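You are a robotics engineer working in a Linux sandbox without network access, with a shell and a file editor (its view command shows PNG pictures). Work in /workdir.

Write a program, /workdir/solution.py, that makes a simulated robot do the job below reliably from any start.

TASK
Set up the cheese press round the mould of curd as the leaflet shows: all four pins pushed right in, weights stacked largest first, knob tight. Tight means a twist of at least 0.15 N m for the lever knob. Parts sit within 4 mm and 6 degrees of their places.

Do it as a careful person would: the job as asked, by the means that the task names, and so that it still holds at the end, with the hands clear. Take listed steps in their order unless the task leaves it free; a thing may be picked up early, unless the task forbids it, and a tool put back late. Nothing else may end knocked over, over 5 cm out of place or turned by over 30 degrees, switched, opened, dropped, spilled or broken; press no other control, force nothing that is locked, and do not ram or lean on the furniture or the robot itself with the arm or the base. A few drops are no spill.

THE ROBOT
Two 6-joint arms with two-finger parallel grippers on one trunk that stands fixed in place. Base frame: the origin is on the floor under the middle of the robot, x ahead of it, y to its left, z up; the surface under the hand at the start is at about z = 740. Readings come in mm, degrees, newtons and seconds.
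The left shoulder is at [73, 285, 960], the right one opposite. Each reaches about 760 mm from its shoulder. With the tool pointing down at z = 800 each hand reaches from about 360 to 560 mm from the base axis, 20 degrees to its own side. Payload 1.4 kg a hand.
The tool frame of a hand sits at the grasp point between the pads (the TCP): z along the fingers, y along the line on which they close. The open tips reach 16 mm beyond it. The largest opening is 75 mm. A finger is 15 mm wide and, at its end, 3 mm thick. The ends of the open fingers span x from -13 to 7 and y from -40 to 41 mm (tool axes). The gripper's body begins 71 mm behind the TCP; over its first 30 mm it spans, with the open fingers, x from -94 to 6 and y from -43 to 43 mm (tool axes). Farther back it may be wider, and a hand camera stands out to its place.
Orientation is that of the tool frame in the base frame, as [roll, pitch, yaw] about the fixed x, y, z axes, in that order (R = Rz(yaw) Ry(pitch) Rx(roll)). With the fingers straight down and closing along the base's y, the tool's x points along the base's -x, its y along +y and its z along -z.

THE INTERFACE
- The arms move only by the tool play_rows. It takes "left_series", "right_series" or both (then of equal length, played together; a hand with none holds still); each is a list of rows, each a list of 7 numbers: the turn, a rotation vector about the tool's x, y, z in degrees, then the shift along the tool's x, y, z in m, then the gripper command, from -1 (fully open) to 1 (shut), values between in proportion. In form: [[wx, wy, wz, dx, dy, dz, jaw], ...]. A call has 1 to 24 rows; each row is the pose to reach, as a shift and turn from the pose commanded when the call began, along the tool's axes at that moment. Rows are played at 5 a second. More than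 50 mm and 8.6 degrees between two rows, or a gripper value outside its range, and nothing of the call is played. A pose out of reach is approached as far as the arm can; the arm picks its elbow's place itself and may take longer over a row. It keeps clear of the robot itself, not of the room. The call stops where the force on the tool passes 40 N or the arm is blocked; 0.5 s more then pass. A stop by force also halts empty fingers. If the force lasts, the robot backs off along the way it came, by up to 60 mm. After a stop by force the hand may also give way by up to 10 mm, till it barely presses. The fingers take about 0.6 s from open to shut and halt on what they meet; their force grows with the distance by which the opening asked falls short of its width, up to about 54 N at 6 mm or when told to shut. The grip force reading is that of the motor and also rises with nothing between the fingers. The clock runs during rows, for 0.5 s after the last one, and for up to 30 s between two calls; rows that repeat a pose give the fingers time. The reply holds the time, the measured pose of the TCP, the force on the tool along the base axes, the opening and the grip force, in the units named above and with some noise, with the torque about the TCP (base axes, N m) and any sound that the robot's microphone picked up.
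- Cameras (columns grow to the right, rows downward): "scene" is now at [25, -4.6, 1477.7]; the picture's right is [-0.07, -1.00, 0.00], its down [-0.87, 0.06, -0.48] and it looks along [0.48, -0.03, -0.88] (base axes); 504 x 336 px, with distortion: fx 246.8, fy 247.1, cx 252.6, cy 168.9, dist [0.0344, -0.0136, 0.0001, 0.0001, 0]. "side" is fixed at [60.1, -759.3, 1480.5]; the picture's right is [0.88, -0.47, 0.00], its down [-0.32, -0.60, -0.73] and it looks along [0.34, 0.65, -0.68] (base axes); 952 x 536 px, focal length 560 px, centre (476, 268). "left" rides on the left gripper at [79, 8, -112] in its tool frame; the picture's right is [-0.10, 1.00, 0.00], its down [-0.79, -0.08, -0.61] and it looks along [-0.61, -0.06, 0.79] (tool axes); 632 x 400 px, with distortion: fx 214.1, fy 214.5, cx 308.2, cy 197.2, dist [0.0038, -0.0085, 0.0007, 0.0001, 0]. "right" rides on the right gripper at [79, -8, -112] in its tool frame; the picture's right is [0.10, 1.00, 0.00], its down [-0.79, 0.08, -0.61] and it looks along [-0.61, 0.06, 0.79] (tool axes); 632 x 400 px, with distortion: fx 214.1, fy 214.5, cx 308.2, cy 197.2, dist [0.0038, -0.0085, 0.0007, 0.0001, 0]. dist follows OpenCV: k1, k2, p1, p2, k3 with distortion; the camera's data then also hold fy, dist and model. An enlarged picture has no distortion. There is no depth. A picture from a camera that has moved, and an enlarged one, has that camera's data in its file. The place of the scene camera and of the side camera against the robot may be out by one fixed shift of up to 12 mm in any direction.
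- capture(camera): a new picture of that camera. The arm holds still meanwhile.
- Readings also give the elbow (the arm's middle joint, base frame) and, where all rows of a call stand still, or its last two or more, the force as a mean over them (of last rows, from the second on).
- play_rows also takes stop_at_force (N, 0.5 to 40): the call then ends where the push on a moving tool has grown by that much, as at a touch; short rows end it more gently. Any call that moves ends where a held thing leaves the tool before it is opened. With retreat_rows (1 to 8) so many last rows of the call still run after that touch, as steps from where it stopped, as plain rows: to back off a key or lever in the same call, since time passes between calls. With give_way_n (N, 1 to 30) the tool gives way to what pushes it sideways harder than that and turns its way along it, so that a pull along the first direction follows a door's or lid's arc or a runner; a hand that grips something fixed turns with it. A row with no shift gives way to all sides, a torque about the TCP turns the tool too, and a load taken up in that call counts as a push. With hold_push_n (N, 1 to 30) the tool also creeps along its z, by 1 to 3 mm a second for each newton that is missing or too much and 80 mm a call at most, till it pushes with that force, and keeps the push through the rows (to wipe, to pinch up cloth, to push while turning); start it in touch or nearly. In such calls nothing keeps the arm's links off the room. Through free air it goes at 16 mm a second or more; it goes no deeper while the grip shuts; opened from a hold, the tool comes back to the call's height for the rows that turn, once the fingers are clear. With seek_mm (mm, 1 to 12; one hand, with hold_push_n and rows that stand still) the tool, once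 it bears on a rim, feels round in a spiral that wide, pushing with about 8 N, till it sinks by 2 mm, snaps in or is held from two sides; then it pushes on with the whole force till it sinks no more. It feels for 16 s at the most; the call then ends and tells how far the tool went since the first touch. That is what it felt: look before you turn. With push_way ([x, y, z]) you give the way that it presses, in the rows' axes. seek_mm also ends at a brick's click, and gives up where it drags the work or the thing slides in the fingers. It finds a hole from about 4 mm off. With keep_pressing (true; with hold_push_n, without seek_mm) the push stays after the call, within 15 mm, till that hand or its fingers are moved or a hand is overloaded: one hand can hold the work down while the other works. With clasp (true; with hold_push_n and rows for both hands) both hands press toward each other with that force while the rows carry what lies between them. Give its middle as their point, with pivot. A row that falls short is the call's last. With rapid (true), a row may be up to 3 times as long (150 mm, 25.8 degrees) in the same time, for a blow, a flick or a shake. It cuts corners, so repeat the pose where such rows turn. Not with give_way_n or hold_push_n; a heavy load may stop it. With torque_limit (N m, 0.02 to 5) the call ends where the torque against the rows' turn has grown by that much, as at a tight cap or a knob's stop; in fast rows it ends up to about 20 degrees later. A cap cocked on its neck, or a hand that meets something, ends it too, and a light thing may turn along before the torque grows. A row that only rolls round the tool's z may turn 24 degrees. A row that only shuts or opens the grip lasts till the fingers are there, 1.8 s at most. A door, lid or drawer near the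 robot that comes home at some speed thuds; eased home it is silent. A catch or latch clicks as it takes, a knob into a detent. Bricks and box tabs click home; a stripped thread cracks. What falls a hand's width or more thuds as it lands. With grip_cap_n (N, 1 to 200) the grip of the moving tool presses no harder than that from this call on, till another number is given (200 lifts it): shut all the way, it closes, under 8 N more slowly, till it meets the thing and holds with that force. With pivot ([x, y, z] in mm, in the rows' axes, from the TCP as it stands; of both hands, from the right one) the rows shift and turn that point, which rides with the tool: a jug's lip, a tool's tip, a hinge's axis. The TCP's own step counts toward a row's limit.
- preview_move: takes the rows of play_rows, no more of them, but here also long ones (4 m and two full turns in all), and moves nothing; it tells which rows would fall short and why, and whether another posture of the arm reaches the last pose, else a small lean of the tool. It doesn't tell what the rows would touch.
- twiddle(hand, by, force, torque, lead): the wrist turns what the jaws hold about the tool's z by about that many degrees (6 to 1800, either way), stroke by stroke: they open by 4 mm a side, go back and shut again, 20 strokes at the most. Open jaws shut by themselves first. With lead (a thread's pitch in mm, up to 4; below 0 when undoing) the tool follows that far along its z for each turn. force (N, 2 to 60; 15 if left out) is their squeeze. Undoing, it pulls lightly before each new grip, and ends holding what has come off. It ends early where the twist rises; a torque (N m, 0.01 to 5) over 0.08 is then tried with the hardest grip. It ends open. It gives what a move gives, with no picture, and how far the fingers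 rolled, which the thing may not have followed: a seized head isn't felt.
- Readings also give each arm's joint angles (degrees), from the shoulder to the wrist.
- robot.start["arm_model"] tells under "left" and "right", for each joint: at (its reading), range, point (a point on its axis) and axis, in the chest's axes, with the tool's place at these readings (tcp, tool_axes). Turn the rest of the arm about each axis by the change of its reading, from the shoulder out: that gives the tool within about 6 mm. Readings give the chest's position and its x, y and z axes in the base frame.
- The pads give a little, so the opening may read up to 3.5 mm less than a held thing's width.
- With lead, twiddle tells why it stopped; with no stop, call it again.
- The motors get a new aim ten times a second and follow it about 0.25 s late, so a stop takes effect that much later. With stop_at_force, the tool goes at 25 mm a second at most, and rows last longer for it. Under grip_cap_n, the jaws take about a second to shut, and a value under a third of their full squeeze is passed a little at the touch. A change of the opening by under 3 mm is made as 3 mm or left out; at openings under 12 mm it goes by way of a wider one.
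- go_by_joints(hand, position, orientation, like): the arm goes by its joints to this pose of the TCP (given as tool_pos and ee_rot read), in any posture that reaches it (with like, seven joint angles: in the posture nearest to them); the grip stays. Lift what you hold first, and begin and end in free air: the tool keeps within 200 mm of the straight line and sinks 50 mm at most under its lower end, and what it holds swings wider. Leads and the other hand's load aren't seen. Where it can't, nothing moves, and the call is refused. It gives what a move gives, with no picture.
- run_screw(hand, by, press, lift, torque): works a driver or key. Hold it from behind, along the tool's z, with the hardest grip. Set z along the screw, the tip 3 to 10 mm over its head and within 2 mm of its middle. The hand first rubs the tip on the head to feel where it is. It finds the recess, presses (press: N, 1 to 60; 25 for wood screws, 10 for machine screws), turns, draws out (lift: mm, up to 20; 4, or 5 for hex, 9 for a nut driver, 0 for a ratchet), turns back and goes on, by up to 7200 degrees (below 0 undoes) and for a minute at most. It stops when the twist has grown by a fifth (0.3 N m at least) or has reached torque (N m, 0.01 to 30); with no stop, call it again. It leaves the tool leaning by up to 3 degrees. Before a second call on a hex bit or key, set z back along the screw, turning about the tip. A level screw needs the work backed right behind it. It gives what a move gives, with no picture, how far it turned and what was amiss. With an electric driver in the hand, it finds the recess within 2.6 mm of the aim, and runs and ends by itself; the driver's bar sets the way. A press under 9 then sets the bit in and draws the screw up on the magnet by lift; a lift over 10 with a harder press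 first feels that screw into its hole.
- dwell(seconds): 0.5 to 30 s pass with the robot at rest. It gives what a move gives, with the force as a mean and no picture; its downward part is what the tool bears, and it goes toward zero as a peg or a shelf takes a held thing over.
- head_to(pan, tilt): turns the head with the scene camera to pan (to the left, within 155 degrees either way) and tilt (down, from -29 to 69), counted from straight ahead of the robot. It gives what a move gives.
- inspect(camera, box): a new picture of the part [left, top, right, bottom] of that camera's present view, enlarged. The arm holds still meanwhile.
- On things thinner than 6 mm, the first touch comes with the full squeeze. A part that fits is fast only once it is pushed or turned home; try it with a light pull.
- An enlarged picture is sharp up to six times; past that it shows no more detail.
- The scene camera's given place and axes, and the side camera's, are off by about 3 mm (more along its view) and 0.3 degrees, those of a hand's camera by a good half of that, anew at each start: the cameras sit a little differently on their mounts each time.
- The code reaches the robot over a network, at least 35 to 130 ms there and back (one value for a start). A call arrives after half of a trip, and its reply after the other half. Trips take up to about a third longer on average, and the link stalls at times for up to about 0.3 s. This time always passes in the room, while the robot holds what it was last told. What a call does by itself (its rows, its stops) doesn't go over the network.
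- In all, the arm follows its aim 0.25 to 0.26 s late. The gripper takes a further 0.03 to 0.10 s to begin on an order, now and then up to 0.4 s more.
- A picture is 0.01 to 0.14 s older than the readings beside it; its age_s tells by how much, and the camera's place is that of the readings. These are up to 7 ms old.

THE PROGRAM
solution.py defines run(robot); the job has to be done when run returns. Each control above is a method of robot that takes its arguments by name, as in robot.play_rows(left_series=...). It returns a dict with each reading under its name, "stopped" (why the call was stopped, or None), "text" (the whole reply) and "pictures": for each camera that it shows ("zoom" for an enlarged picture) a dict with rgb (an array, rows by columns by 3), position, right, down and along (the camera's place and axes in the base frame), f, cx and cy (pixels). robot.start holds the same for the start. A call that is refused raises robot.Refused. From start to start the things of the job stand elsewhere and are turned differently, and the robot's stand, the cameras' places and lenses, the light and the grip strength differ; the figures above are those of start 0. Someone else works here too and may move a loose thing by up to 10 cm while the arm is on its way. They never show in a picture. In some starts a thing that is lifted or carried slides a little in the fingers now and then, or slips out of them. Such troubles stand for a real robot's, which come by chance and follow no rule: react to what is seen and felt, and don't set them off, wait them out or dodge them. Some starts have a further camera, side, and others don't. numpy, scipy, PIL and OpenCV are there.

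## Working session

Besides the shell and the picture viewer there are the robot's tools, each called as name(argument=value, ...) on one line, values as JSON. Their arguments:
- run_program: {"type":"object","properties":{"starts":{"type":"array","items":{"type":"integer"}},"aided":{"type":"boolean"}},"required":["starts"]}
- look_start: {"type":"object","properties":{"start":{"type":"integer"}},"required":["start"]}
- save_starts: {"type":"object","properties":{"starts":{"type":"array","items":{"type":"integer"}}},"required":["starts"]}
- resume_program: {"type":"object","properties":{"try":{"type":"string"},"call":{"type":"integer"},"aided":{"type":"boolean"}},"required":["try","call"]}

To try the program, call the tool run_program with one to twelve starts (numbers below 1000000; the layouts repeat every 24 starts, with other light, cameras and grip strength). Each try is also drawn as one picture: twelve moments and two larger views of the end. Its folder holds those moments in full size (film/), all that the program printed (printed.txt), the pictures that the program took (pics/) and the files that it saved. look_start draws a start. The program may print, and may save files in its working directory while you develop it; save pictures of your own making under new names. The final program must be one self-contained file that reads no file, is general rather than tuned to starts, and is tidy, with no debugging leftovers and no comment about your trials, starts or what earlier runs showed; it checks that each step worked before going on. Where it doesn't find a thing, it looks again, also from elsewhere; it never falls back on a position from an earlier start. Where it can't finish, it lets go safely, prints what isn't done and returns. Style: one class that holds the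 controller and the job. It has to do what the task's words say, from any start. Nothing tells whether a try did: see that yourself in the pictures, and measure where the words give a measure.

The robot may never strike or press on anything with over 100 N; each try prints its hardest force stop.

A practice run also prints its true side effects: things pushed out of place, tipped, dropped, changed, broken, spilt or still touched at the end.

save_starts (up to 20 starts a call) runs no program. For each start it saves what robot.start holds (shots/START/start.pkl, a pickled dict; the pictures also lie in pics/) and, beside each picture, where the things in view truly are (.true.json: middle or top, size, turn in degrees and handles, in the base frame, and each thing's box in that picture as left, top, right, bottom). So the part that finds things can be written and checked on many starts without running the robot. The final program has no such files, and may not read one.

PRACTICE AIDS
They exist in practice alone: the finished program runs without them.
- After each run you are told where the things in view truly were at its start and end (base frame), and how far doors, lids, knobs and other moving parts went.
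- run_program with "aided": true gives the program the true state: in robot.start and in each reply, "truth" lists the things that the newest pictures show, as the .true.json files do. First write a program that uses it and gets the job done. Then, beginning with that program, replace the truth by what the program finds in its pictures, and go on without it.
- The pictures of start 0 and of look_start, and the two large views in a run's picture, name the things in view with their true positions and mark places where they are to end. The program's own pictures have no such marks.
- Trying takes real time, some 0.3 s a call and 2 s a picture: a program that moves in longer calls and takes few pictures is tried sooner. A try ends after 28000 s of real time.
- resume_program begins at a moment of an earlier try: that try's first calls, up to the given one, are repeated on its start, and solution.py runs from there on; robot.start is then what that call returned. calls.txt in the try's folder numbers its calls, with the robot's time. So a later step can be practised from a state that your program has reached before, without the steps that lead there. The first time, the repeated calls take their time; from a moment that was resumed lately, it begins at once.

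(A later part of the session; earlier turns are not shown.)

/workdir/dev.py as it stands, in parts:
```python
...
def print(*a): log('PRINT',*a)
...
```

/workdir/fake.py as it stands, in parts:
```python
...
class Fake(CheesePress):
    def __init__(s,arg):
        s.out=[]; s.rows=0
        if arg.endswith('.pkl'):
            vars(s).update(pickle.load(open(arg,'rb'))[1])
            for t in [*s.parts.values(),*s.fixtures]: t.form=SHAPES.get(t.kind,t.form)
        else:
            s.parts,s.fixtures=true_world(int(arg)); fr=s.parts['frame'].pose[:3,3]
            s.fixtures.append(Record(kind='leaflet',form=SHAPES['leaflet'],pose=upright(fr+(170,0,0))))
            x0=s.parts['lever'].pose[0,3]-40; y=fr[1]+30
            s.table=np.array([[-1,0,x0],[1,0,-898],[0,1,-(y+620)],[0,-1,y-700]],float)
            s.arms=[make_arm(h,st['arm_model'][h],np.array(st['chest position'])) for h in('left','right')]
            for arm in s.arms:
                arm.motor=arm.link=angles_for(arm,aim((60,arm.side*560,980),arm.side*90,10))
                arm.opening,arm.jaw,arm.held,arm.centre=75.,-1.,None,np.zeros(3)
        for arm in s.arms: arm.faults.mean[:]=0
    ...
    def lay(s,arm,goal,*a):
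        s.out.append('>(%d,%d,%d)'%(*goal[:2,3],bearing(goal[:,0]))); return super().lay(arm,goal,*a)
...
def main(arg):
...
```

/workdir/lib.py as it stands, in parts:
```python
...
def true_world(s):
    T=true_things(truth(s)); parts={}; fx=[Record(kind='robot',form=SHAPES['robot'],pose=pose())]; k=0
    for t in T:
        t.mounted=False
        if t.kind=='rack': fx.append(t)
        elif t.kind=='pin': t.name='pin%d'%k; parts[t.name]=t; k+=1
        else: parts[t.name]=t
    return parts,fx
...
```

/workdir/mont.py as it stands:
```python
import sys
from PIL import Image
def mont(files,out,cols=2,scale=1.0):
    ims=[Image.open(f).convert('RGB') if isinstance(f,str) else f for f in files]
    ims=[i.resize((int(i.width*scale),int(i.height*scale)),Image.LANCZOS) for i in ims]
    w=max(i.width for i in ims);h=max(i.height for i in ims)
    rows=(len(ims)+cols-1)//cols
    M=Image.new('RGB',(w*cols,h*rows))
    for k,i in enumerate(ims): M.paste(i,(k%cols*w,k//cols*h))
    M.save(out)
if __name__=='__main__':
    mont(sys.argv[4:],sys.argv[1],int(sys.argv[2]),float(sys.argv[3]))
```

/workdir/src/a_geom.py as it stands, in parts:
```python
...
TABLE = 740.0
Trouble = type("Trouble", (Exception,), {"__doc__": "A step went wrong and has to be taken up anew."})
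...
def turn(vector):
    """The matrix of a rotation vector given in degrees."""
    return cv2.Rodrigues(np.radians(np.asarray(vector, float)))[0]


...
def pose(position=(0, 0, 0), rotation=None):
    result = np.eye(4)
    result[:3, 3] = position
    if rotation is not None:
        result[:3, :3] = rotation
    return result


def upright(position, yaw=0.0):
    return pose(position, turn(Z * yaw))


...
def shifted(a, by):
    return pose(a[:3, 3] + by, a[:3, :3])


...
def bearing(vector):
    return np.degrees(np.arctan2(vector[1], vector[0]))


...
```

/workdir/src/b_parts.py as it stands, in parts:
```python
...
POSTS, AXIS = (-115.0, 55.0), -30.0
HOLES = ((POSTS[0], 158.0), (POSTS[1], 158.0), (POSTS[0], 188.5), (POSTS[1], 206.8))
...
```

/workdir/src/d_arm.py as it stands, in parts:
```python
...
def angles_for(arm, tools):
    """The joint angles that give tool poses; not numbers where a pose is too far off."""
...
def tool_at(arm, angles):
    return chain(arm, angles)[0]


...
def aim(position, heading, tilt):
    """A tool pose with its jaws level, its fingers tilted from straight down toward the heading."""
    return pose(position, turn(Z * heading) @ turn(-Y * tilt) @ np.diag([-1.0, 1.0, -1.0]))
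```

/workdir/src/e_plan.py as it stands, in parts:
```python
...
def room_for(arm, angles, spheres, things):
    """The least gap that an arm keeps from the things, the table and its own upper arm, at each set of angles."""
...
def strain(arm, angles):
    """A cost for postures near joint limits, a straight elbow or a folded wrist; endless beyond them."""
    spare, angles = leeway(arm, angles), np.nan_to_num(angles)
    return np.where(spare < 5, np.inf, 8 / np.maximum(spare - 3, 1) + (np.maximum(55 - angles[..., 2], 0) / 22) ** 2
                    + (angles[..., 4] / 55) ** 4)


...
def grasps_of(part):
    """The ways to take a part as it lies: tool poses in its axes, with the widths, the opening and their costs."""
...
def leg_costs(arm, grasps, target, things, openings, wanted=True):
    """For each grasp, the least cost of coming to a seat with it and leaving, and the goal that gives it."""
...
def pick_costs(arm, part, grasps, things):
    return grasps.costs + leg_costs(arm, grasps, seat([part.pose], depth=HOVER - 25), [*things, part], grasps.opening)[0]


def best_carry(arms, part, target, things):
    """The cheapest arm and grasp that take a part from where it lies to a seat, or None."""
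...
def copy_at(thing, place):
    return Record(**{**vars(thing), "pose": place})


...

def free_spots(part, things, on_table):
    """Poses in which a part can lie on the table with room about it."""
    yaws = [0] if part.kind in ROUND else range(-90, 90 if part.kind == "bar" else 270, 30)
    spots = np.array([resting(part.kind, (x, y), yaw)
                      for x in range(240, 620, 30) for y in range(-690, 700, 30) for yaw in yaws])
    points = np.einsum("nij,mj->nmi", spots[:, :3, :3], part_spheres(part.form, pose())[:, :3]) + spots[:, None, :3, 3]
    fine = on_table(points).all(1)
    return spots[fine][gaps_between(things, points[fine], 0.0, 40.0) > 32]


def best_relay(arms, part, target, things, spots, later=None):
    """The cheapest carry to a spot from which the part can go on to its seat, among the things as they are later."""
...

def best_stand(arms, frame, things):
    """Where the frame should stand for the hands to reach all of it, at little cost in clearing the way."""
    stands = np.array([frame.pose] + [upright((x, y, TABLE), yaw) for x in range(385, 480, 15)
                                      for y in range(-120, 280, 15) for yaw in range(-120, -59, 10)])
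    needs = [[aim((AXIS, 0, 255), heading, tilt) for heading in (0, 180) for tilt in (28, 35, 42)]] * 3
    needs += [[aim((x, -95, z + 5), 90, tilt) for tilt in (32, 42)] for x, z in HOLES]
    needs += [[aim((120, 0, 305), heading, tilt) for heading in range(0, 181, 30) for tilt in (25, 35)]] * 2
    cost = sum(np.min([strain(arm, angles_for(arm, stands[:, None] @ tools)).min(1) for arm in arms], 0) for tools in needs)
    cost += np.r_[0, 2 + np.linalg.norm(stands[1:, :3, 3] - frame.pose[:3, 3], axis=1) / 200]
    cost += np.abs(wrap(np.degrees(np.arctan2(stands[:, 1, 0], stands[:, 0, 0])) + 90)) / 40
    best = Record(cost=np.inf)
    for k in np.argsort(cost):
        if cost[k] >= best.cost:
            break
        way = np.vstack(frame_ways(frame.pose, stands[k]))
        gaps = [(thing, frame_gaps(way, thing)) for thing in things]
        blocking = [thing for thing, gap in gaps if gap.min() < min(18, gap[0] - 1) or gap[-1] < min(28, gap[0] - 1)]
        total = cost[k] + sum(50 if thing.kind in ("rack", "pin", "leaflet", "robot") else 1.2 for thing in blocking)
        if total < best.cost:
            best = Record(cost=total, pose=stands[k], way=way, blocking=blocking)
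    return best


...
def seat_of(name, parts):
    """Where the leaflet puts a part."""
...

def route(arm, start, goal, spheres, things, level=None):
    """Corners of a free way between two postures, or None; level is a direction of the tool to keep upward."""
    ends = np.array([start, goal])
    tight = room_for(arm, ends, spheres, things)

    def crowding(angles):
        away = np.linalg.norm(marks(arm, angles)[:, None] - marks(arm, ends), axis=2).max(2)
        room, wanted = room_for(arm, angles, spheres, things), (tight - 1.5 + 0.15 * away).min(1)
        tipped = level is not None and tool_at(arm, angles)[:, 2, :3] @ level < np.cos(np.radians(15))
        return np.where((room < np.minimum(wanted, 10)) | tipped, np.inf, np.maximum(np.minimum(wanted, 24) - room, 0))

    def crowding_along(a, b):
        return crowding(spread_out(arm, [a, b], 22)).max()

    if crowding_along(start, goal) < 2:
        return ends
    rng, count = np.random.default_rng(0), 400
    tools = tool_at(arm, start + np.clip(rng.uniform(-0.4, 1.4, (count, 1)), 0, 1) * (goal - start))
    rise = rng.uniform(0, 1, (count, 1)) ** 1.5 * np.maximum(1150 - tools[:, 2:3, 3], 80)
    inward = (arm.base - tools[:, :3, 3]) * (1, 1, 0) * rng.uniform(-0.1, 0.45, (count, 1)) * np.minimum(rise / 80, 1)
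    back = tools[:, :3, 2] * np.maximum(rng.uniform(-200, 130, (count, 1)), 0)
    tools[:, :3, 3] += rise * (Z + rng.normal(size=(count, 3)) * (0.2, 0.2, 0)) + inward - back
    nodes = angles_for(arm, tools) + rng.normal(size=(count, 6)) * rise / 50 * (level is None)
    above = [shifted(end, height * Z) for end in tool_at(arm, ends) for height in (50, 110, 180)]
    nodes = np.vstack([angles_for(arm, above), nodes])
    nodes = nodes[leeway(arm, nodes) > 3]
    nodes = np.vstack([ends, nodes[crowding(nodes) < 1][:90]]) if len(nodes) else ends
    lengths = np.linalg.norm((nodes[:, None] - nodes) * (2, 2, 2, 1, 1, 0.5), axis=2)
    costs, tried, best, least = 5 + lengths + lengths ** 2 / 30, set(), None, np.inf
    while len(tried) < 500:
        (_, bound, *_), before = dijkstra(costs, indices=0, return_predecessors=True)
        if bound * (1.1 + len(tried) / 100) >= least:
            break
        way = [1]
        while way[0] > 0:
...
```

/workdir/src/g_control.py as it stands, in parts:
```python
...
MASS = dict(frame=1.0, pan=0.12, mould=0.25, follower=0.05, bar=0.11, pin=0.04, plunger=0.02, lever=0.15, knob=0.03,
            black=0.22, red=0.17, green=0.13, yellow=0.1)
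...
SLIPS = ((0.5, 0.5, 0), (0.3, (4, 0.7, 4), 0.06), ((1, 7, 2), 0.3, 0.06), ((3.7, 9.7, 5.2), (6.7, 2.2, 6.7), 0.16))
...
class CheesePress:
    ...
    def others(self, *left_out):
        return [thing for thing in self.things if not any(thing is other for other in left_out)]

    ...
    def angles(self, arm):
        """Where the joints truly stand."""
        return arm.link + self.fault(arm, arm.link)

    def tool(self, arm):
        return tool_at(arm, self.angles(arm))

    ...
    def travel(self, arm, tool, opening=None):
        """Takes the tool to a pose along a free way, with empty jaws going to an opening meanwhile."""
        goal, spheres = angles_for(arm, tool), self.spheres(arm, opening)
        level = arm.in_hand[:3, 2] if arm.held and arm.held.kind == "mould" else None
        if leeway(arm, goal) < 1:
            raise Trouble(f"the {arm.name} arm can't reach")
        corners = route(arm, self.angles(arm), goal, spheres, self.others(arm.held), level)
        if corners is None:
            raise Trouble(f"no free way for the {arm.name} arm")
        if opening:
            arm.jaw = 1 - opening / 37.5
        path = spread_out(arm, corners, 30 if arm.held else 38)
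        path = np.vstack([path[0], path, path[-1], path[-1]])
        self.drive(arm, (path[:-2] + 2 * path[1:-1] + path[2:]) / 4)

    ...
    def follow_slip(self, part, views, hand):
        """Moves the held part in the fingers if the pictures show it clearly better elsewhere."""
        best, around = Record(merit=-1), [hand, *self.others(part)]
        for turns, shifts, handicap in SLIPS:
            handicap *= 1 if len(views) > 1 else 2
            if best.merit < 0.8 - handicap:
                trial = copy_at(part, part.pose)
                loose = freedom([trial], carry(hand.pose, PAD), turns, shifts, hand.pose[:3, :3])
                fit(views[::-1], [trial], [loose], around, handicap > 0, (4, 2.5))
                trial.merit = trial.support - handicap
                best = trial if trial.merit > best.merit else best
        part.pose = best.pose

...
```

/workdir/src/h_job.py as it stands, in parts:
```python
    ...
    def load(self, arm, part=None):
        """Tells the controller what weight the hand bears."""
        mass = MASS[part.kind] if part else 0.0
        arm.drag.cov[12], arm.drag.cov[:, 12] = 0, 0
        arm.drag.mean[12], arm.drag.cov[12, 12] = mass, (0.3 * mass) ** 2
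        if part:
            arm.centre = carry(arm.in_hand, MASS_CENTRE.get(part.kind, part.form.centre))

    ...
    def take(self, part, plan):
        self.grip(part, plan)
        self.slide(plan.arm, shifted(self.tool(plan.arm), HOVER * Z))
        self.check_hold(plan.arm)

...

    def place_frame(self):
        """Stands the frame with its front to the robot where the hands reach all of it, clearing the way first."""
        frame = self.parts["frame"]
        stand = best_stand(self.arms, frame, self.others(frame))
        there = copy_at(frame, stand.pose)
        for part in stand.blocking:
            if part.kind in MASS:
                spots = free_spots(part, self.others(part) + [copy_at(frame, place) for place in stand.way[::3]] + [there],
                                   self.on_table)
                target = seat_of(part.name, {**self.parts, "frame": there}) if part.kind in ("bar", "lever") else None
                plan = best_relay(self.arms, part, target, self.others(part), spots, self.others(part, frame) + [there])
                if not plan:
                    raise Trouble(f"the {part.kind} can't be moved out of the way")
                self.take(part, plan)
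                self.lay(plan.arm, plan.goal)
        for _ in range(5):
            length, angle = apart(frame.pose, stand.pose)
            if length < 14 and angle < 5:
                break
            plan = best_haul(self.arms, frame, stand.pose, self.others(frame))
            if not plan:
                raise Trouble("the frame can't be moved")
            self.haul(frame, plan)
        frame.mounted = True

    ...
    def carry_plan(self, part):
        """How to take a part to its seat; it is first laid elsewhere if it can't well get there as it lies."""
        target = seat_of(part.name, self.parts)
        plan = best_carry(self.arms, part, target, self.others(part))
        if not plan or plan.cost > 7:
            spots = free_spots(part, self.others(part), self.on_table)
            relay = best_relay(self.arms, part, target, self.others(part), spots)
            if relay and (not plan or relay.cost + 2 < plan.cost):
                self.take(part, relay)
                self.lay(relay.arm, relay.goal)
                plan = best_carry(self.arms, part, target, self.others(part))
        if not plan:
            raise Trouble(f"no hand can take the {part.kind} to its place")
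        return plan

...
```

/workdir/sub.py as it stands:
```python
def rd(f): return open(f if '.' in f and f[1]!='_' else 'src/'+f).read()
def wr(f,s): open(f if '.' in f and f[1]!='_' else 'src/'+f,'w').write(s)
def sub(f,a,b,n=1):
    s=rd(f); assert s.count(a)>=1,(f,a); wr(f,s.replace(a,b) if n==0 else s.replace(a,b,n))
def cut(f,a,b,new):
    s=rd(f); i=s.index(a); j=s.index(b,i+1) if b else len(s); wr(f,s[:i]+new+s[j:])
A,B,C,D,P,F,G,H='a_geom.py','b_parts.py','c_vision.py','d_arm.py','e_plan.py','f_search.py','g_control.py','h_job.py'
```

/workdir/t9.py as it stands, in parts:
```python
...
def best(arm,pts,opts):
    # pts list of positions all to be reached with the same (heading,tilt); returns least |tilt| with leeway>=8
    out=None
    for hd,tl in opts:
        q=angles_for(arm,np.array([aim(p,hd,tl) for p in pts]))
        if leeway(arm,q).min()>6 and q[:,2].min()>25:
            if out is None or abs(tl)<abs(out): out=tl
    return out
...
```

View /workdir/v/a.png

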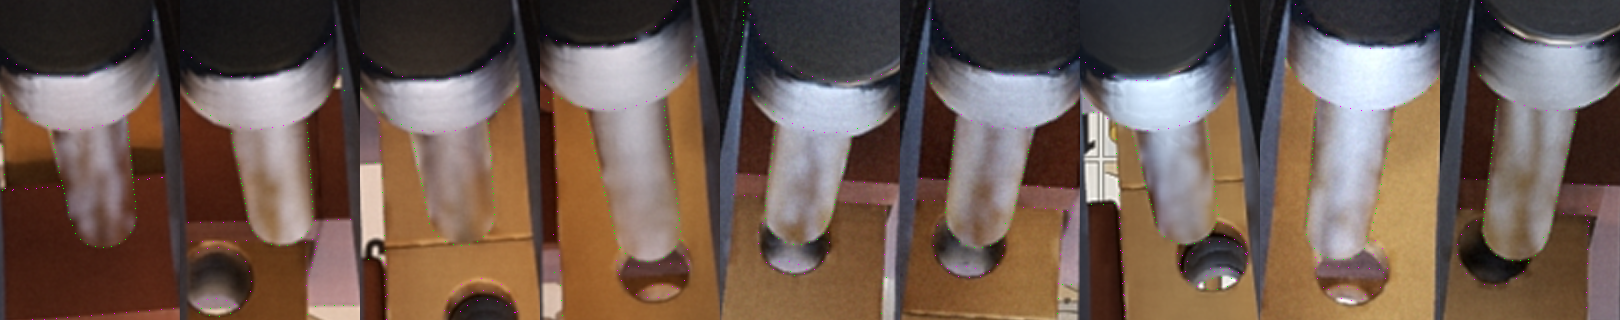

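```bash
cd /workdir && cat > e.py <<'EOF'
from sub import *
sub(G,'''        for turns, shifts, handicap in SLIPS:
''','''        for turns, shifts, handicap in SLIPS[:2] if part.kind == "pin" and len(views) == 1 else SLIPS:
''')
EOF
python e.py; export OMP_NUM_THREADS=1; (python fake.py 17 15 21 > o1.txt & python fake.py 23 5 10 > o2.txt; wait); cat o1.txt o2.txt; python - <<'EOF'
from lib import *
for s in (17,15,21,23,5):
    parts,fx=true_world(s); print(s,' '.join('%s(%.0f,%.0f,%.0f)'%(n[:4],*p.pose[:2,3],bearing(p.pose[:,0])) for n,p in parts.items() if n not in('pin1','pin2')))
EOF
```

```text
17 FAIL the bar can't be moved out of the way @place_frame | 11s cpu, 0s sim
15 moul:L25/1.6 >(450,210,-149) bar:R45/8.8 >(510,-630,-150) FAIL the lever can't be moved out of the way @place_frame | 31s cpu, 61s sim
21 bar:L25/5.7 >(300,390,-90) fram:R60/0.9 >(459,-59,-70) pan:L30/1.1 moul:L25/1.1 FAIL no free way for the left arm @mount/insert/travel | 8s cpu, 110s sim
23 bar:R40/9.9 >(450,-210,150) fram:L50/10.4 >(444,239,11) fram:L30/2.5 >(445,240,-59) pan:L30/1.3 FAIL no free way for the left arm @mount/insert/travel | 33s cpu, 99s sim
5 bar:R20/4.8 >(360,-540,59) fram:L50/1.3 >(444,0,-110) pan:L25/1.3 moul:L25/1.1 foll:L25/1.0 bar:R35/3.0 pin0:R25/3.3 >(300,210,59) pin0:L25/1.5 pin1:R25/1.9 plun:L30/1.0 leve:R30/4.2 pin2:R20/3.2 >(300,-180,-59) pin2:L30/1.3 pin3:R20/2.4 blac:R30/1.3 FAIL no hand can take the red to its place @mount/carry_plan | 9s cpu, 538s sim
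10 bar:L15/4.3 >(270,660,90) fram:L50/1.5 >(429,210,-59) pan:L25/1.2 moul:L25/1.0 foll:L25/1.0 bar:L25/1.8 pin0:L5/3.1 >(240,-60,-90) pin0:L25/1.3 pin1:L5/3.2 >(240,-90,-90) pin1:L25/1.3 plun:L50/2.1 leve:L30/2.4 pin2:L5/3.3 >(240,-60,-90) pin2:L30/1.5 pin3:R5/3.4 >(360,-180,-29) pin3:L30/1.6 blac:L35/1.3 red:L50/2.1 gree:L50/2.6 yell:L35/1.7 knob:R50/3.0 [LIMIT -2 let_go] stroke l12/40 | 13s cpu, 677s sim
17 fram(536,222,-88) pan(577,513,-42) moul(392,392,85) foll(380,576,166) bar(391,178,-95) plun(485,634,-32) leve(305,282,-88) pin0(325,-101,18) pin3(363,-220,18) blac(454,-67,-95) red(550,-16,-78) gree(633,1,-160) yell(572,-107,-101) knob(505,-170,125)
15 fram(602,-77,91) pan(582,239,-82) moul(443,147,-132) foll(490,378,137) bar(431,-73,-98) plun(360,328,-1) leve(336,-51,-94) pin0(392,-359,1) pin3(395,-484,1) blac(372,-262,-83) red(667,-469,-125) gree(632,-331,-109) yell(531,-407,-161) knob(546,-511,26)
21 fram(518,-72,-87) pan(507,199,-154) moul(327,186,-7) foll(459,334,-174) bar(380,-111,83) plun(389,333,-75) leve(277,-67,-90) pin0(365,-326,-18) pin3(328,-445,-18) blac(478,-301,93) red(541,-417,141) gree(568,-298,-120) yell(449,-396,-115) knob(626,-472,-82)
23 fram(472,255,83) pan(563,593,106) moul(317,511,-120) foll(331,643,-88) bar(308,238,-90) plun(435,544,139) leve(237,277,-94) pin0(309,-31,-22) pin3(263,-147,-22) blac(409,-16,-86) red(643,-30,-133) gree(560,-27,-164) yell(444,-110,-82) knob(418,-291,41)
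5 fram(510,-20,-90) pan(544,220,-1) moul(355,270,-67) foll(523,423,15) bar(359,-41,-87) plun(438,360,-101) leve(286,-68,-93) pin0(373,-235,-6) pin3(361,-359,-6) blac(552,-231,-87) red(732,-263,-146) gree(707,-178,32) yell(471,-261,-174) knob(574,-431,31)
```

```bash
cd /workdir && cat > t29.py <<'EOF'
import fake,sys
from fake import *
j=main(sys.argv[1]); L=j.loc
print({k:(v if np.isscalar(v) else type(v).__name__) for k,v in L.items()})
part=L.get('part')
if part is not None:
    g=grasps_of(part); th=j.others(part)
    for arm in j.arms:
        c=pick_costs(arm,part,g,th); print(arm.name,'picks',(c<np.inf).sum(),c.min())
        tools=part.pose@g.tools; q=angles_for(arm,tools); print('  reachable',(strain(arm,q)<np.inf).sum())
        if 'there' in L:
            later=j.others(part,L['frame'])+[L['there']]
            s=leg_costs(arm,g,L['target'],later,g.widths[0]+np.array([0,12]))[0]; print('  seats',(s<np.inf).sum(),s.min())
        elif 'target' in L:
            s=leg_costs(arm,g,L['target'],th,g.widths[0]+np.array([0,12]))[0]; print('  seats',(s<np.inf).sum(),s.min())
    if 'stand' in L: print('stand',L['stand'].pose[:2,3],bearing(L['stand'].pose[:,0]),L['stand'].cost,[t.kind for t in L['stand'].blocking],len(L['spots']))
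if 'tool' in L:
    arm=L['arm']; print('from',j.tool(arm)[:3,3],arm.motor,'to',L['tool'][:3,3],L['goal'],room_for(arm,np.array([arm.motor,L['goal']]),L['spheres'],j.others(arm.held)))
    print(' '.join('%s(%.0f,%.0f,%.0f)'%(t.kind[:4],*t.pose[:2,3],bearing(t.pose[:,0])) for t in j.things))
EOF
export OMP_NUM_THREADS=1; ( (python t29.py 17; python t29.py 21; python t29.py 23) > o1.txt & (python t29.py 15; python t29.py 5) > o2.txt; wait); cat o1.txt o2.txt | cut -c1-330
```

```text
17 FAIL the bar can't be moved out of the way @place_frame | 10s cpu, 0s sim
{'self': 'Fake', 'frame': 'SimpleNamespace', 'stand': 'SimpleNamespace', 'there': 'SimpleNamespace', 'part': 'SimpleNamespace', 'spots': 'ndarray', 'target': 'SimpleNamespace', 'plan': 'NoneType'}
left picks 264 1.1505558123925375
  reachable 346
  seats 26 1.2249568816661143
right picks 52 1.5081202773876186
  reachable 56
  seats 0 inf
stand [475. 255.] -119.99999999999999 8.77507016483257 ['bar', 'lever'] 73
21 bar:L25/5.7 >(300,390,-90) fram:R60/0.9 >(459,-59,-70) pan:L30/1.1 moul:L25/1.1 FAIL no free way for the left arm @mount/insert/travel | 11s cpu, 110s sim
{'self': 'Fake', 'arm': 'SimpleNamespace', 'tool': 'ndarray', 'opening': 'NoneType', 'goal': 'ndarray', 'spheres': 'ndarray', 'level': 'ndarray', 'corners': 'NoneType'}
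from [338.99 147.09 862.04] [-33.29   8.43 109.52  47.54  20.58 -53.65] to [414.17 -51.63 871.04] [-44.14  40.54  61.61  53.25  -4.57   9.86] [30. 14.]
fram(460,-60,-70) pan(450,-32,140) moul(327,186,-7) foll(459,334,-174) bar(300,390,-90) plun(389,333,-75) leve(277,-67,-90) pin(365,-326,-18) pin(353,-366,-18) pin(340,-405,-18) pin(328,-445,-18) blac(478,-301,93) red(541,-417,141) gree(568,-298,-120) yell(449,-396,-115) knob(626,-472,-82) robo(0,0,0) rack(346,-386,-18) leaf(688
23 bar:R40/9.9 >(450,-210,150) fram:L50/10.4 >(444,239,11) fram:L30/2.5 >(445,240,-59) pan:L30/1.3 FAIL no free way for the left arm @mount/insert/travel | 34s cpu, 99s sim
{'self': 'Fake', 'arm': 'SimpleNamespace', 'tool': 'ndarray', 'opening': 'NoneType', 'goal': 'ndarray', 'spheres': 'ndarray', 'level': 'NoneType', 'corners': 'NoneType'}
from [544.35 539.42 819.86] [ 29.62  53.95  50.11  53.26 -20.18  39.54] to [386.42 229.66 826.26] [ -7.43  11.09 118.16  26.16 -17.75  33.67] [30.   15.22]
fram(445,240,-60) pan(563,593,106) moul(317,511,-120) foll(331,643,-88) bar(450,-210,150) plun(435,544,139) leve(237,277,-94) pin(309,-31,-22) pin(294,-70,-22) pin(278,-108,-22) pin(263,-147,-22) blac(409,-16,-86) red(643,-30,-133) gree(560,-27,-164) yell(444,-110,-82) knob(418,-291,41) robo(0,0,0) rack(286,-89,-22) leaf(642,255
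15 moul:L25/1.6 >(450,210,-149) bar:R45/8.8 >(510,-630,-150) FAIL the lever can't be moved out of the way @place_frame | 36s cpu, 61s sim
{'self': 'Fake', 'frame': 'SimpleNamespace', 'stand': 'SimpleNamespace', 'there': 'SimpleNamespace', 'part': 'SimpleNamespace', 'spots': 'ndarray', 'target': 'SimpleNamespace', 'plan': 'NoneType'}
left picks 104 1.104251917817015
  reachable 134
  seats 0 inf
right picks 103 1.1172901487380882
  reachable 168
  seats 52 0.37284690507002916
stand [475. -60.] -119.99999999999999 8.637571902655344 ['mould', 'bar', 'lever'] 34
5 bar:R20/4.8 >(360,-540,59) fram:L50/1.3 >(444,0,-110) pan:L25/1.3 moul:L25/1.1 foll:L25/1.0 bar:R35/3.0 pin0:R25/3.3 >(300,210,59) pin0:L25/1.5 pin1:R25/1.9 plun:L30/1.0 leve:R30/4.2 pin2:R20/3.2 >(300,-180,-59) pin2:L30/1.3 pin3:R20/2.4 blac:R30/1.3 FAIL no hand can take the red to its place @mount/carry_plan | 9s cpu, 538s s
{'self': 'Fake', 'part': 'SimpleNamespace', 'target': 'SimpleNamespace', 'plan': 'NoneType', 'spots': 'ndarray', 'relay': 'NoneType'}
left picks 0 inf
  reachable 0
  seats 72 0.6784016367285153
right picks 0 inf
  reachable 5
  seats 216 0.6683958859886234
```

```bash
cd /workdir && python - <<'EOF'
from lib import *
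L=pickle.load(open('leaf.pkl','rb')); print(type(L), list(L.items())[:2] if isinstance(L,dict) else L[:2])
EOF
grep -h WORLD runs/035*/log.txt runs/02[0-9]*/log.txt runs/01[0-9]*/log.txt | grep -o -E "frame\([^)]*\)|leaflet\([^)]*\)" | paste - - | sort -u; ls shots
```

```text
<class 'dict'> [(0, array([[   0.87,   -0.49,    0.  ,  637.34],
       [   0.49,    0.87,    0.  , -348.75],
       [   0.  ,    0.  ,    1.  ,  740.  ],
       [   0.  ,    0.  ,    0.  ,    1.  ]])), (1, array([[   0.98,   -0.18,    0.  ,  701.31],
       [   0.18,    0.98,    0.  , -268.67],
       [   0.  ,    0.  ,    1.  ,  740.  ],
       [   0.  ,    0.  ,    0.  ,    1.  ]]))]
frame(444,176,-81)	leaflet(746,107,-10)
frame(446,227,-90)	leaflet(721,306,-1)
frame(447,228,-90)	leaflet(722,307,-1)
frame(463,-19,-89)	leaflet(701,-75,-10)
frame(475,-88,-110)	leaflet(755,-5,2)
frame(479,240,-89)	leaflet(705,183,-11)
frame(491,-51,86)	leaflet(731,-10,-1)
frame(495,-55,86)	leaflet(736,43,-1)
frame(515,174,-90)	leaflet(746,107,-10)
frame(527,-59,79)	leaflet(765,-32,4)
frame(528,-59,78)	leaflet(768,-88,4)
frame(536,-95,-89)	leaflet(755,-5,2)
frame(544,-56,-82)	leaflet(778,-89,5)
frame(551,-11,-103)	leaflet(765,-117,3)
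0
1
10
11
12
13
14
15
16
17
18
19
2
20
21
22
23
3
4
5
6
7
8
9
```

```bash
cd /workdir && sed -i 's/upright(fr+(170,0,0))/upright(fr+(225,0,0))/' fake.py && cat >> t29.py <<'EOF'
if 'stand' in L:
    spots=L['spots']; print(sorted({(int(p[0,3]),int(p[1,3])) for p in spots}))
    for nm,tg in (('target',L['target']),('none',None)):
        r=best_relay(j.arms,part,tg,j.others(part),spots,j.others(part,L['frame'])+[L['there']]); print(nm,r and (r.cost,r.goal[:2,3],bearing(r.goal[:,0]),r.arm.name))
EOF
export OMP_NUM_THREADS=1; ( (python t29.py 17; python fake.py 21 23) > o1.txt & (python t29.py 15; python t29.py 5) > o2.txt; wait); cat o1.txt o2.txt | grep -v "'self'" | cut -c1-420
```

```text
17 FAIL the bar can't be moved out of the way @place_frame | 10s cpu, 0s sim
left picks 264 1.1505558123925375
  reachable 346
  seats 26 1.2249568816661143
right picks 52 1.5081202773876186
  reachable 56
  seats 0 inf
stand [475. 255.] -119.99999999999999 8.77507016483257 ['bar', 'lever'] 73
[(420, -390), (420, -360), (420, -330), (420, -300), (450, -390), (450, -360), (450, -330), (450, -300), (480, -390), (480, -360), (480, -330), (480, -300), (480, -270), (510, -390), (510, -360), (510, -330), (510, -300), (510, -270), (540, -390), (540, -360), (540, -330), (540, -300), (540, -270), (540, -240), (540, 690), (570, -390), (570, -360), (570, -330), (570, -300), (570, -270), (570, -240), (570, 690), (600,
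target None
none None
21 bar:L25/5.7 >(300,390,-90) fram:R60/0.9 >(459,-59,-70) pan:L30/1.1 moul:L25/1.1 FAIL no free way for the left arm @mount/insert/travel | 8s cpu, 110s sim
23 bar:R40/9.9 >(450,-210,150) fram:L50/10.4 >(444,239,11) fram:L30/2.5 >(445,240,-59) pan:L30/1.3 FAIL no free way for the left arm @mount/insert/travel | 27s cpu, 99s sim
15 moul:L25/1.6 >(450,210,-149) bar:R45/8.8 >(510,-630,-150) FAIL the lever can't be moved out of the way @place_frame | 34s cpu, 61s sim
left picks 104 1.104251917817015
  reachable 134
  seats 0 inf
right picks 103 1.1172901487380882
  reachable 168
  seats 52 0.37284690507002916
stand [475. -60.] -119.99999999999999 8.637571902655344 ['mould', 'bar', 'lever'] 34
[(480, 450), (480, 480), (480, 510), (510, 450), (510, 480), (510, 510), (540, 450), (540, 480), (540, 510), (570, 420), (570, 450), (570, 480), (570, 510), (600, 420), (600, 450), (600, 480), (600, 510)]
target None
none (np.float64(3.318545120472303), array([480., 480.]), np.float64(0.0), 'left')
5 bar:R20/4.8 >(360,-540,59) fram:L50/1.3 >(444,0,-110) pan:L25/1.3 moul:L25/1.1 foll:L25/1.0 bar:R35/3.0 pin0:R25/3.3 >(300,210,59) pin0:L25/1.5 pin1:R25/1.9 plun:L30/1.0 leve:R30/4.2 pin2:R20/3.2 >(300,-180,-59) pin2:L30/1.3 pin3:R20/2.4 blac:R30/1.3 red:R50/3.0 gree:R50/2.4 yell:R30/1.6 knob:R35/1.1 stroke r15/40 | 10s cpu, 668s simTraceback (most recent call last):
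  File "/workdir/t29.py", line 3, in <module>
    j=main(sys.argv[1]); L=j.loc
                           ^^^^^
AttributeError: 'Fake' object has no attribute 'loc'
```

```bash
cd /workdir && cat > t30.py <<'EOF'
from fake import *
j=Fake('0'); arms=j.arms
needs = [[aim((AXIS, 0, 255), heading, tilt) for heading in (0, 180) for tilt in (28, 35, 42)]] * 3
needs += [[aim((x, -95, z + 5), 90, tilt) for tilt in (32, 42)] for x, z in HOLES]
needs += [[aim((120, 0, 305), heading, tilt) for heading in range(0, 181, 30) for tilt in (25, 35)]] * 2
ys=range(-120,330,30)
for yaw in (-120,-105,-90,-75,-60):
    print('yaw',yaw,' '.join('%5d'%y for y in ys))
    for x in (400,430,460,490,520,550):
        stands=np.array([upright((x,y,TABLE),yaw) for y in ys])
        cost = sum(np.min([strain(arm, angles_for(arm, stands[:, None] @ tools)).min(1) for arm in arms], 0) for tools in needs)
        print('  x %d '%x,' '.join('%5.1f'%c for c in cost))
EOF
python t30.py
```

```text
yaw -120  -120   -90   -60   -30     0    30    60    90   120   150   180   210   240   270   300
  x 400    1.8   1.7   1.6   1.6   1.6   1.6   1.7   2.1   4.1   7.1   4.6   3.7   3.3   3.0   2.9
  x 430    1.8   1.7   1.6   1.6   1.6   1.7   2.1   3.9  10.5   9.8   4.8   3.7   3.2   3.0   2.8
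  x 460    1.7   1.7   1.6   1.6   1.7   2.3   4.2  11.1   inf   inf   5.5   4.0   3.4   3.0   2.8
  x 490    1.8   1.7   1.7   2.0   3.0   5.5  21.2   inf   inf   inf   9.0   4.7   3.6   3.2   3.0
  x 520    2.1   2.4   3.2   4.9   9.5   inf   inf   inf   inf   inf   inf   9.3   5.4   4.0   3.3
  x 550    5.4   7.1  12.2   inf   inf   inf   inf   inf   inf   inf   inf   inf  16.2   8.6   6.3
yaw -105  -120   -90   -60   -30     0    30    60    90   120   150   180   210   240   270   300
  x 400    2.3   2.2   2.1   2.0   1.9   1.9   1.9   2.7   5.7   inf   inf  12.1   5.9   4.3   3.6
  x 430    2.3   2.2   2.1   2.0   1.9   2.0   2.9   5.9   inf   inf   inf   inf   7.9   4.9   3.8
  x 460    2.3   2.3   2.1   2.1   2.4   3.7   7.3   inf   inf   inf   inf   inf   inf   6.1   4.3
  x 490    2.5   2.5   2.8   3.7   5.8  13.0   inf   inf   inf   inf   inf   inf   inf  12.2   5.5
  x 520    4.4   5.3   7.4  14.1   inf   inf   inf   inf   inf   inf   inf   inf   inf   inf  16.3
  x 550    inf   inf   inf   inf   inf   inf   inf   inf   inf   inf   inf   inf   inf   inf   inf
yaw -90  -120   -90   -60   -30     0    30    60    90   120   150   180   210   240   270   300
  x 400    2.9   2.4   2.4   2.5   2.4   2.4   2.9   3.1   3.4   3.8   4.4   5.7   9.8   inf   9.7
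  x 430    3.1   2.9   2.7   2.6   2.7   2.9   3.1   3.4   3.9   4.3   5.5   8.7   inf   inf   inf
  x 460    3.4   3.3   3.3   3.8   3.3   3.3   3.5   4.2   5.7   5.8   9.9   inf   inf   inf   inf
  x 490    5.7   6.0   7.1  10.6   7.1   6.2   6.4   8.0  13.4  16.6   inf   inf   inf   inf   inf
  x 520    inf   inf   inf   inf   inf   inf   inf   inf   inf   inf   inf   inf   inf   inf   inf
  x 550    inf   inf   inf   inf   inf   inf   inf   inf   inf   inf   inf   inf   inf   inf   inf
yaw -75  -120   -90   -60   -30     0    30    60    90   120   150   180   210   240   270   300
  x 400    1.9   1.8   1.9   1.9   2.0   2.2   2.3   2.4   2.7   2.8   3.0   3.3   3.6   4.2   5.5
  x 430    2.2   1.9   1.9   2.0   2.1   2.2   2.4   2.9   3.8   3.1   3.1   3.3   3.8   4.5   6.4
  x 460    4.5   2.6   2.0   2.1   2.2   2.6   3.6   5.4   8.7   5.1   4.0   3.7   4.1   5.3  10.4
  x 490    inf   6.3   3.8   3.0   3.3   4.7   8.6   inf   inf   inf   7.9   5.7   5.5   7.5   inf
  x 520    inf   inf  14.1   9.3  10.5   inf   inf   inf   inf   inf   inf   inf  12.2   inf   inf
  x 550    inf   inf   inf   inf   inf   inf   inf   inf   inf   inf   inf   inf   inf   inf   inf
yaw -60  -120   -90   -60   -30     0    30    60    90   120   150   180   210   240   270   300
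  x 400    1.8   1.7   1.7   1.6   1.7   1.7   1.9   2.6   2.6   2.3   2.4   2.5   2.7   3.1   3.3
  x 430    1.8   1.7   1.7   1.7   1.8   2.1   3.0   5.4   5.2   3.4   2.7   2.6   2.7   3.1   3.3
  x 460    2.4   1.9   2.0   2.3   3.0   4.5   9.0   inf   inf   8.6   4.9   3.7   3.4   3.4   3.4
  x 490    6.2   4.3   4.5   5.9  12.4   inf   inf   inf   inf   inf   inf  11.5   6.9   5.7   4.9
  x 520    inf   inf   inf   inf   inf   inf   inf   inf   inf   inf   inf   inf   inf   inf   inf
  x 550    inf   inf   inf   inf   inf   inf   inf   inf   inf   inf   inf   inf   inf   inf   inf
```

```bash
cd /workdir && cat > e.py <<'EOF'
from sub import *
sub(P,'def route(arm, start, goal, spheres, things, level=None):','def route(arm, start, goal, spheres, things, level, seed):')
sub(P,'rng, count = np.random.default_rng(0), 400','rng, count = np.random.default_rng(seed), 400')
sub(P,'''    above = [shifted(end, height * Z) for end in tool_at(arm, ends) for height in (50, 110, 180)]
    nodes = np.vstack([angles_for(arm, above), nodes])
''','''    aside = [turn(Z * (heading + 20 * seed)) @ (1, 0, 0.2 * seed) for heading in range(0, 360, 60) if seed]
    near = [shifted(end, length * way) for end in tool_at(arm, ends) for way in (Z, -end[:3, 2], *aside)
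            for length in (50, 110, 180)]
    nodes = np.vstack([angles_for(arm, near), nodes])
''')
sub(P,'nodes[crowding(nodes) < 1][:90]]','nodes[crowding(nodes) < 1 + 4 * seed][:90 + 20 * seed]]')
sub(G,'''        corners = route(arm, self.angles(arm), goal, spheres, self.others(arm.held), level)
        if corners is None:
            raise''','''        for seed in range(4):
            corners = route(arm, self.angles(arm), goal, spheres, self.others(arm.held), level, seed)
            if corners is not None:
                break
        else:
            raise''')
cut(P,'def best_stand(','    needs = [[','''def best_stand(arms, frame, things, movable):
    """Where the frame should stand for the hands to reach all of it, at little cost in clearing the way."""
    stands = np.array([frame.pose] + [upright((x, y, TABLE), yaw) for x in range(385, 525, 15)
                                      for y in range(-150, 340, 15) for yaw in range(-130, -49, 10)])
''')
sub(P,'''sum(50 if thing.kind in ("rack", "pin", "leaflet", "robot") else 1.2 for thing in blocking)''','''sum(1 + thing.form.radius / 100 if thing.kind in movable else np.inf for thing in blocking)''')
sub(P,'''            best = Record(cost=total, pose=stands[k], way=way, blocking=blocking)
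    return best
''','''            best = Record(cost=total, pose=stands[k], way=way, blocking=blocking)
    return best if best.cost < np.inf else None
''')
sub(P,'def free_spots(part, things, on_table):','def free_spots(part, things, on_table, room):')
sub(P,'0.0, 40.0) > 32]','0.0, 40.0) > room]')
cut(H,'    def place_frame(','        for _ in range(5):','''    def move_aside(self, part, stand):
        """Lays a part out of the frame's way, where it can later be taken to its seat; tells whether that could be done."""
        frame = self.parts["frame"]
        there = copy_at(frame, stand.pose)
        target = seat_of(part.name, {**self.parts, "frame": there}) if part.kind in ("bar", "lever") else None
        taken = [*self.others(part), there, *[copy_at(frame, place) for place in stand.way[::3]]]
        for room in ROOMS:
            spots = free_spots(part, taken, self.on_table, room)
            plan = best_relay(self.arms, part, target, self.others(part), spots, self.others(part, frame) + [there])
            if plan:
                self.take(part, plan)
                self.lay(plan.arm, plan.goal)
                return True
        return False

    def place_frame(self):
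        """Stands the frame with its front to the robot where the hands reach all of it, clearing the way first."""
        frame, movable = self.parts["frame"], set(MASS) - {"pin"}
        for _ in range(12):
            stand = best_stand(self.arms, frame, self.others(frame), movable)
            if not stand:
                raise Trouble("there is no place for the frame")
            if not stand.blocking:
                break
            if not any(self.move_aside(part, stand) for part in stand.blocking):
                movable.remove(max(stand.blocking, key=lambda part: part.form.radius).kind)
        else:
            raise Trouble("the frame's way can't be cleared")
''')
sub(H,'''        if not plan or plan.cost > 7:
            spots = free_spots(part, self.others(part), self.on_table)
            relay = best_relay(self.arms, part, target, self.others(part), spots)
            if relay and (not plan or relay.cost + 2 < plan.cost):
                self.take(part, relay)
                self.lay(relay.arm, relay.goal)
                plan = best_carry(self.arms, part, target, self.others(part))
''','''        for room in ROOMS:
            if not plan or plan.cost > 7:
                spots = free_spots(part, self.others(part), self.on_table, room)
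                relay = best_relay(self.arms, part, target, self.others(part), spots)
                if relay and (not plan or relay.cost + 2 < plan.cost):
                    self.take(part, relay)
                    self.lay(relay.arm, relay.goal)
                    plan = best_carry(self.arms, part, target, self.others(part))
''')
sub(G,'GATE = ','ROOMS = (32.0, 18.0)  # the room to be left about a part that is laid down: as wished for, and at the least\nGATE = ')
EOF
python e.py; sed -i 's/    parts,fx=true_world(s); print//' t29.py; cat > all.sh <<'EOF'
#!/bin/bash
export OMP_NUM_THREADS=1; cd /workdir
a=${@:-$(seq 0 23)}
echo $a | tr ' ' '\n' | xargs -P2 -n1 python fake.py 2>&1 | sed -E 's/(pan|moul|foll|bar|pin.|plun|leve|blac|red|gree|yell|knob):[LR]-?[0-9]+\/[0-2]\.[0-9] ([^>])/\2/g;s/(pan|moul|foll|bar|pin.|plun|leve|blac|red|gree|yell|knob):[LR]-?[0-9]+\/[0-2]\.[0-9] ([^>])/\2/g' | sort -n
EOF
chmod +x all.sh; time ./all.sh
```

```text
0 bar:L40/4.2 pin0:R0/3.6 >(300,-240,-59) pin1:R0/3.5 >(360,-510,0) leve:L45/4.0 pin2:R0/3.5 >(330,-210,-59) red:R35/1.6 stroke r14/40 | 7s cpu, 636s sim
1 bar:R20/4.7 >(300,-570,59) fram:R50/9.1 >(490,-59,-166) fram:L50/1.1 >(490,-60,-119) bar:R35/3.0 pin0:R5/3.3 >(390,30,29) pin1:R0/3.6 >(360,-420,29) leve:L15/5.9 >(360,90,-149) leve:R30/4.1 pin2:R0/3.7 >(360,0,-29) pin3:R-10/4.4 >(330,-420,-90) gree:R30/1.5 stroke r15/40 | 41s cpu, 791s sim
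2 bar:R20/4.7 >(390,-570,-150) fram:L60/0.8 >(489,-60,-119) bar:R35/3.0 pin0:R5/3.2 >(360,60,-29) pin1:R5/3.3 >(390,-450,-90) leve:R30/4.2 pin2:R0/3.6 >(360,-240,-59) pin3:R0/3.7 >(360,-240,-59) gree:R30/1.6 stroke r15/40 | 19s cpu, 746s sim
3 blac:R20/2.8 >(360,-630,59) fram:R50/1.3 >(504,-135,-119) bar:R35/2.5 pin0:R5/3.2 >(360,-90,-29) pin1:R5/3.2 >(420,-390,-59) leve:R30/4.2 pin2:R50/5.3 FAIL cant reach @mount/leave_seated/slide/drive | 16s cpu, 466s sim
4 bar:R20/4.8 >(390,-600,59) fram:R50/1.4 >(504,-105,-119) bar:R35/3.0 pin0:R20/2.9 >(390,0,0) leve:R30/4.2 pin2:R15/3.1 >(330,-210,-59) red:R45/1.9 stroke r15/40 | 18s cpu, 686s sim
5 bar:R20/4.8 >(360,-540,59) fram:L50/1.3 >(444,0,-110) bar:R35/3.0 pin0:R25/3.3 >(300,210,59) leve:R30/4.2 pin2:R20/3.2 >(300,-180,-59) red:R50/3.0 stroke r15/40 | 20s cpu, 668s sim
6 bar:R15/4.9 >(390,-570,59) fram:R50/9.2 >(490,-60,-166) fram:L50/1.1 >(490,-60,-119) bar:R35/3.1 pin0:R15/3.4 >(360,0,0) pin1:R15/3.0 >(450,-390,29) leve:R30/4.3 pin2:R15/3.1 >(300,-210,-59) pin3:R10/3.3 >(360,-510,0) gree:R30/1.6 stroke r15/40 | 61s cpu, 750s sim
7 bar:L20/3.8 >(510,540,59) fram:L50/1.1 >(475,239,-130) bar:L30/2.1 pin0:R0/3.5 >(420,-60,-29) pin1:R0/3.4 >(420,-60,-29) leve:L25/4.4 pin2:R5/3.3 >(420,-60,-29) pin3:R5/3.1 >(420,-60,-29) gree:L30/1.6 stroke l16/40 | 35s cpu, 742s sim
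8 bar:L35/5.2 >(510,690,29) fram:L50/1.2 >(429,165,-80) bar:L35/2.9 pin0:R0/3.5 >(390,-120,-59) pin1:R0/3.4 >(390,-120,-59) pin2:R0/3.6 >(390,-120,-59) pin3:R0/3.6 >(390,-150,-59) gree:R45/1.9 stroke l14/40 | 44s cpu, 725s sim
9 bar:R40/5.6 pin0:R-10/3.9 >(330,-210,-59) pin1:R0/3.6 >(420,-360,-59) leve:L50/8.9 pin2:R0/3.7 >(300,-240,-59) red:R30/1.6 stroke r15/40 | 26s cpu, 648s sim
10 bar:L15/4.3 >(270,660,90) fram:L50/1.5 >(429,210,-59) bar:L25/1.8 pin0:L5/3.1 >(240,-60,-90) pin1:L5/3.2 >(240,-90,-90) pin2:L5/3.3 >(240,-60,-90) pin3:R5/3.4 >(360,-180,-29) gree:L50/2.6 knob:R50/3.0 [LIMIT -2 let_go] stroke l12/40 | 35s cpu, 676s sim
11 blac:R20/2.8 >(480,-390,0) fram:L50/1.0 >(460,0,-110) bar:R40/3.0 pin0:R0/3.5 >(390,-210,-59) pin1:R0/3.5 >(390,-210,-59) leve:R30/4.9 pin2:R0/3.7 >(390,-210,-59) pin3:R0/3.7 >(390,-210,-59) gree:R35/1.6 stroke r15/40 | 28s cpu, 739s sim
12 fram:R60/0.9 >(474,-45,-70) bar:L35/2.7 pin0:R-10/3.9 >(360,-270,-59) pin1:R0/3.5 >(390,-300,-59) pin2:R0/3.6 >(360,-540,-90) red:R35/1.6 stroke r12/40 | 8s cpu, 630s sim
13 bar:R25/4.4 >(420,-570,-29) fram:L50/1.3 >(475,-30,-119) bar:R35/2.7 pin0:R5/3.8 >(360,-240,-29) pin1:R0/3.6 >(420,-330,-59) leve:L15/6.0 >(330,120,-90) leve:R30/4.0 pin2:R0/4.0 >(360,-240,-29) pin3:R0/3.9 >(420,-330,-59) gree:R30/1.5 stroke r16/40 | 30s cpu, 743s sim
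14 bar:R20/5.1 >(420,-450,-120) blac:R25/2.8 >(570,-330,-120) fram:L50/1.4 >(460,-14,-110) bar:R35/3.2 pin0:L35/3.6 leve:R30/4.4 pin2:R15/3.2 >(300,-150,-59) pin3:R15/3.2 >(420,-390,29) gree:R30/1.6 stroke r16/40 | 45s cpu, 707s sim
15 bar:R45/9.1 >(510,-630,-150) leve:R15/6.5 >(420,-570,59) fram:R50/8.7 >(520,-89,-168) fram:L50/1.1 >(520,-90,-130) bar:R40/5.3 pin0:R20/3.0 >(390,0,0) leve:R30/4.7 pin2:R20/3.4 >(360,-30,-29) red:R45/1.9 stroke r16/40 | 143s cpu, 751s sim
16 bar:R20/4.4 >(420,-600,150) fram:R50/1.4 >(504,-120,-119) bar:R35/2.6 pin0:R45/6.7 FAIL cant reach @mount/leave_seated/slide/drive | 19s cpu, 249s sim
17 bar:L30/4.6 >(420,690,0) fram:L50/1.1 >(505,255,-130) bar:L35/2.6 pin0:R10/3.0 >(390,0,0) pin1:R15/2.8 >(420,0,0) leve:L30/5.5 pin2:R20/3.1 >(420,0,0) pin3:R20/3.1 >(360,-30,0) gree:L50/2.3 stroke l15/40 | 42s cpu, 718s sim
18 bar:L20/4.9 >(480,90,59) blac:R20/2.8 >(450,-480,-135) fram:R50/1.4 >(519,-120,-120) bar:R40/3.0 pin0:R20/3.0 >(420,0,0) leve:R30/4.7 pin2:R15/3.3 >(360,-90,-29) pin3:R15/3.0 >(390,-540,0) gree:R35/1.6 stroke r15/40 | 51s cpu, 740s sim
19 bar:R20/4.3 >(420,-600,0) fram:R50/1.5 >(490,-74,-119) bar:R35/2.6 pin0:R15/2.9 >(390,60,0) pin1:R10/3.0 >(450,-420,0) leve:R30/4.1 pin2:R5/3.4 >(330,-240,-59) red:R40/1.8 stroke r16/40 | 23s cpu, 696s sim
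20 bar:L20/3.8 >(390,630,29) fram:L50/1.1 >(474,300,-120) bar:L30/2.1 pin0:L15/2.8 >(390,30,-29) pin1:L20/2.8 >(390,30,-29) leve:L25/4.2 pin2:L20/3.0 >(390,30,-29) red:L50/2.6 stroke l16/40 | 44s cpu, 641s sim
21 bar:L25/5.7 >(300,390,-90) fram:R60/0.9 >(459,-59,-70) bar:L35/2.8 pin1:R15/2.8 >(420,-480,-59) pin2:R15/3.0 >(420,-480,-59) pin3:R10/3.0 >(420,-480,-59) gree:R35/1.6 stroke r14/40 | 25s cpu, 660s sim
22 bar:L40/5.6 >(570,630,29) fram:L50/1.1 >(475,254,-130) bar:L35/3.0 pin0:L10/3.2 >(480,30,-29) pin1:R10/3.0 >(450,0,0) leve:L20/3.9 pin2:R10/3.3 >(450,0,0) pin3:R10/3.3 >(450,-180,-59) gree:L35/1.7 stroke l16/40 | 40s cpu, 731s sim
23 bar:R40/9.9 >(450,-210,150) fram:L50/10.7 >(475,254,160) fram:L50/2.7 >(474,255,-130) bar:L45/5.6 >(360,600,-90) pin0:L5/3.2 >(240,30,-90) pin1:R0/3.4 >(390,-150,-29) leve:L20/4.1 pin2:R0/3.6 >(390,-150,-29) pin3:R0/3.6 >(360,-180,-29) gree:L40/1.7 stroke l16/40 | 67s cpu, 795s sim
real	7m51.795s
user	15m2.220s
sys	0m4.893s
```

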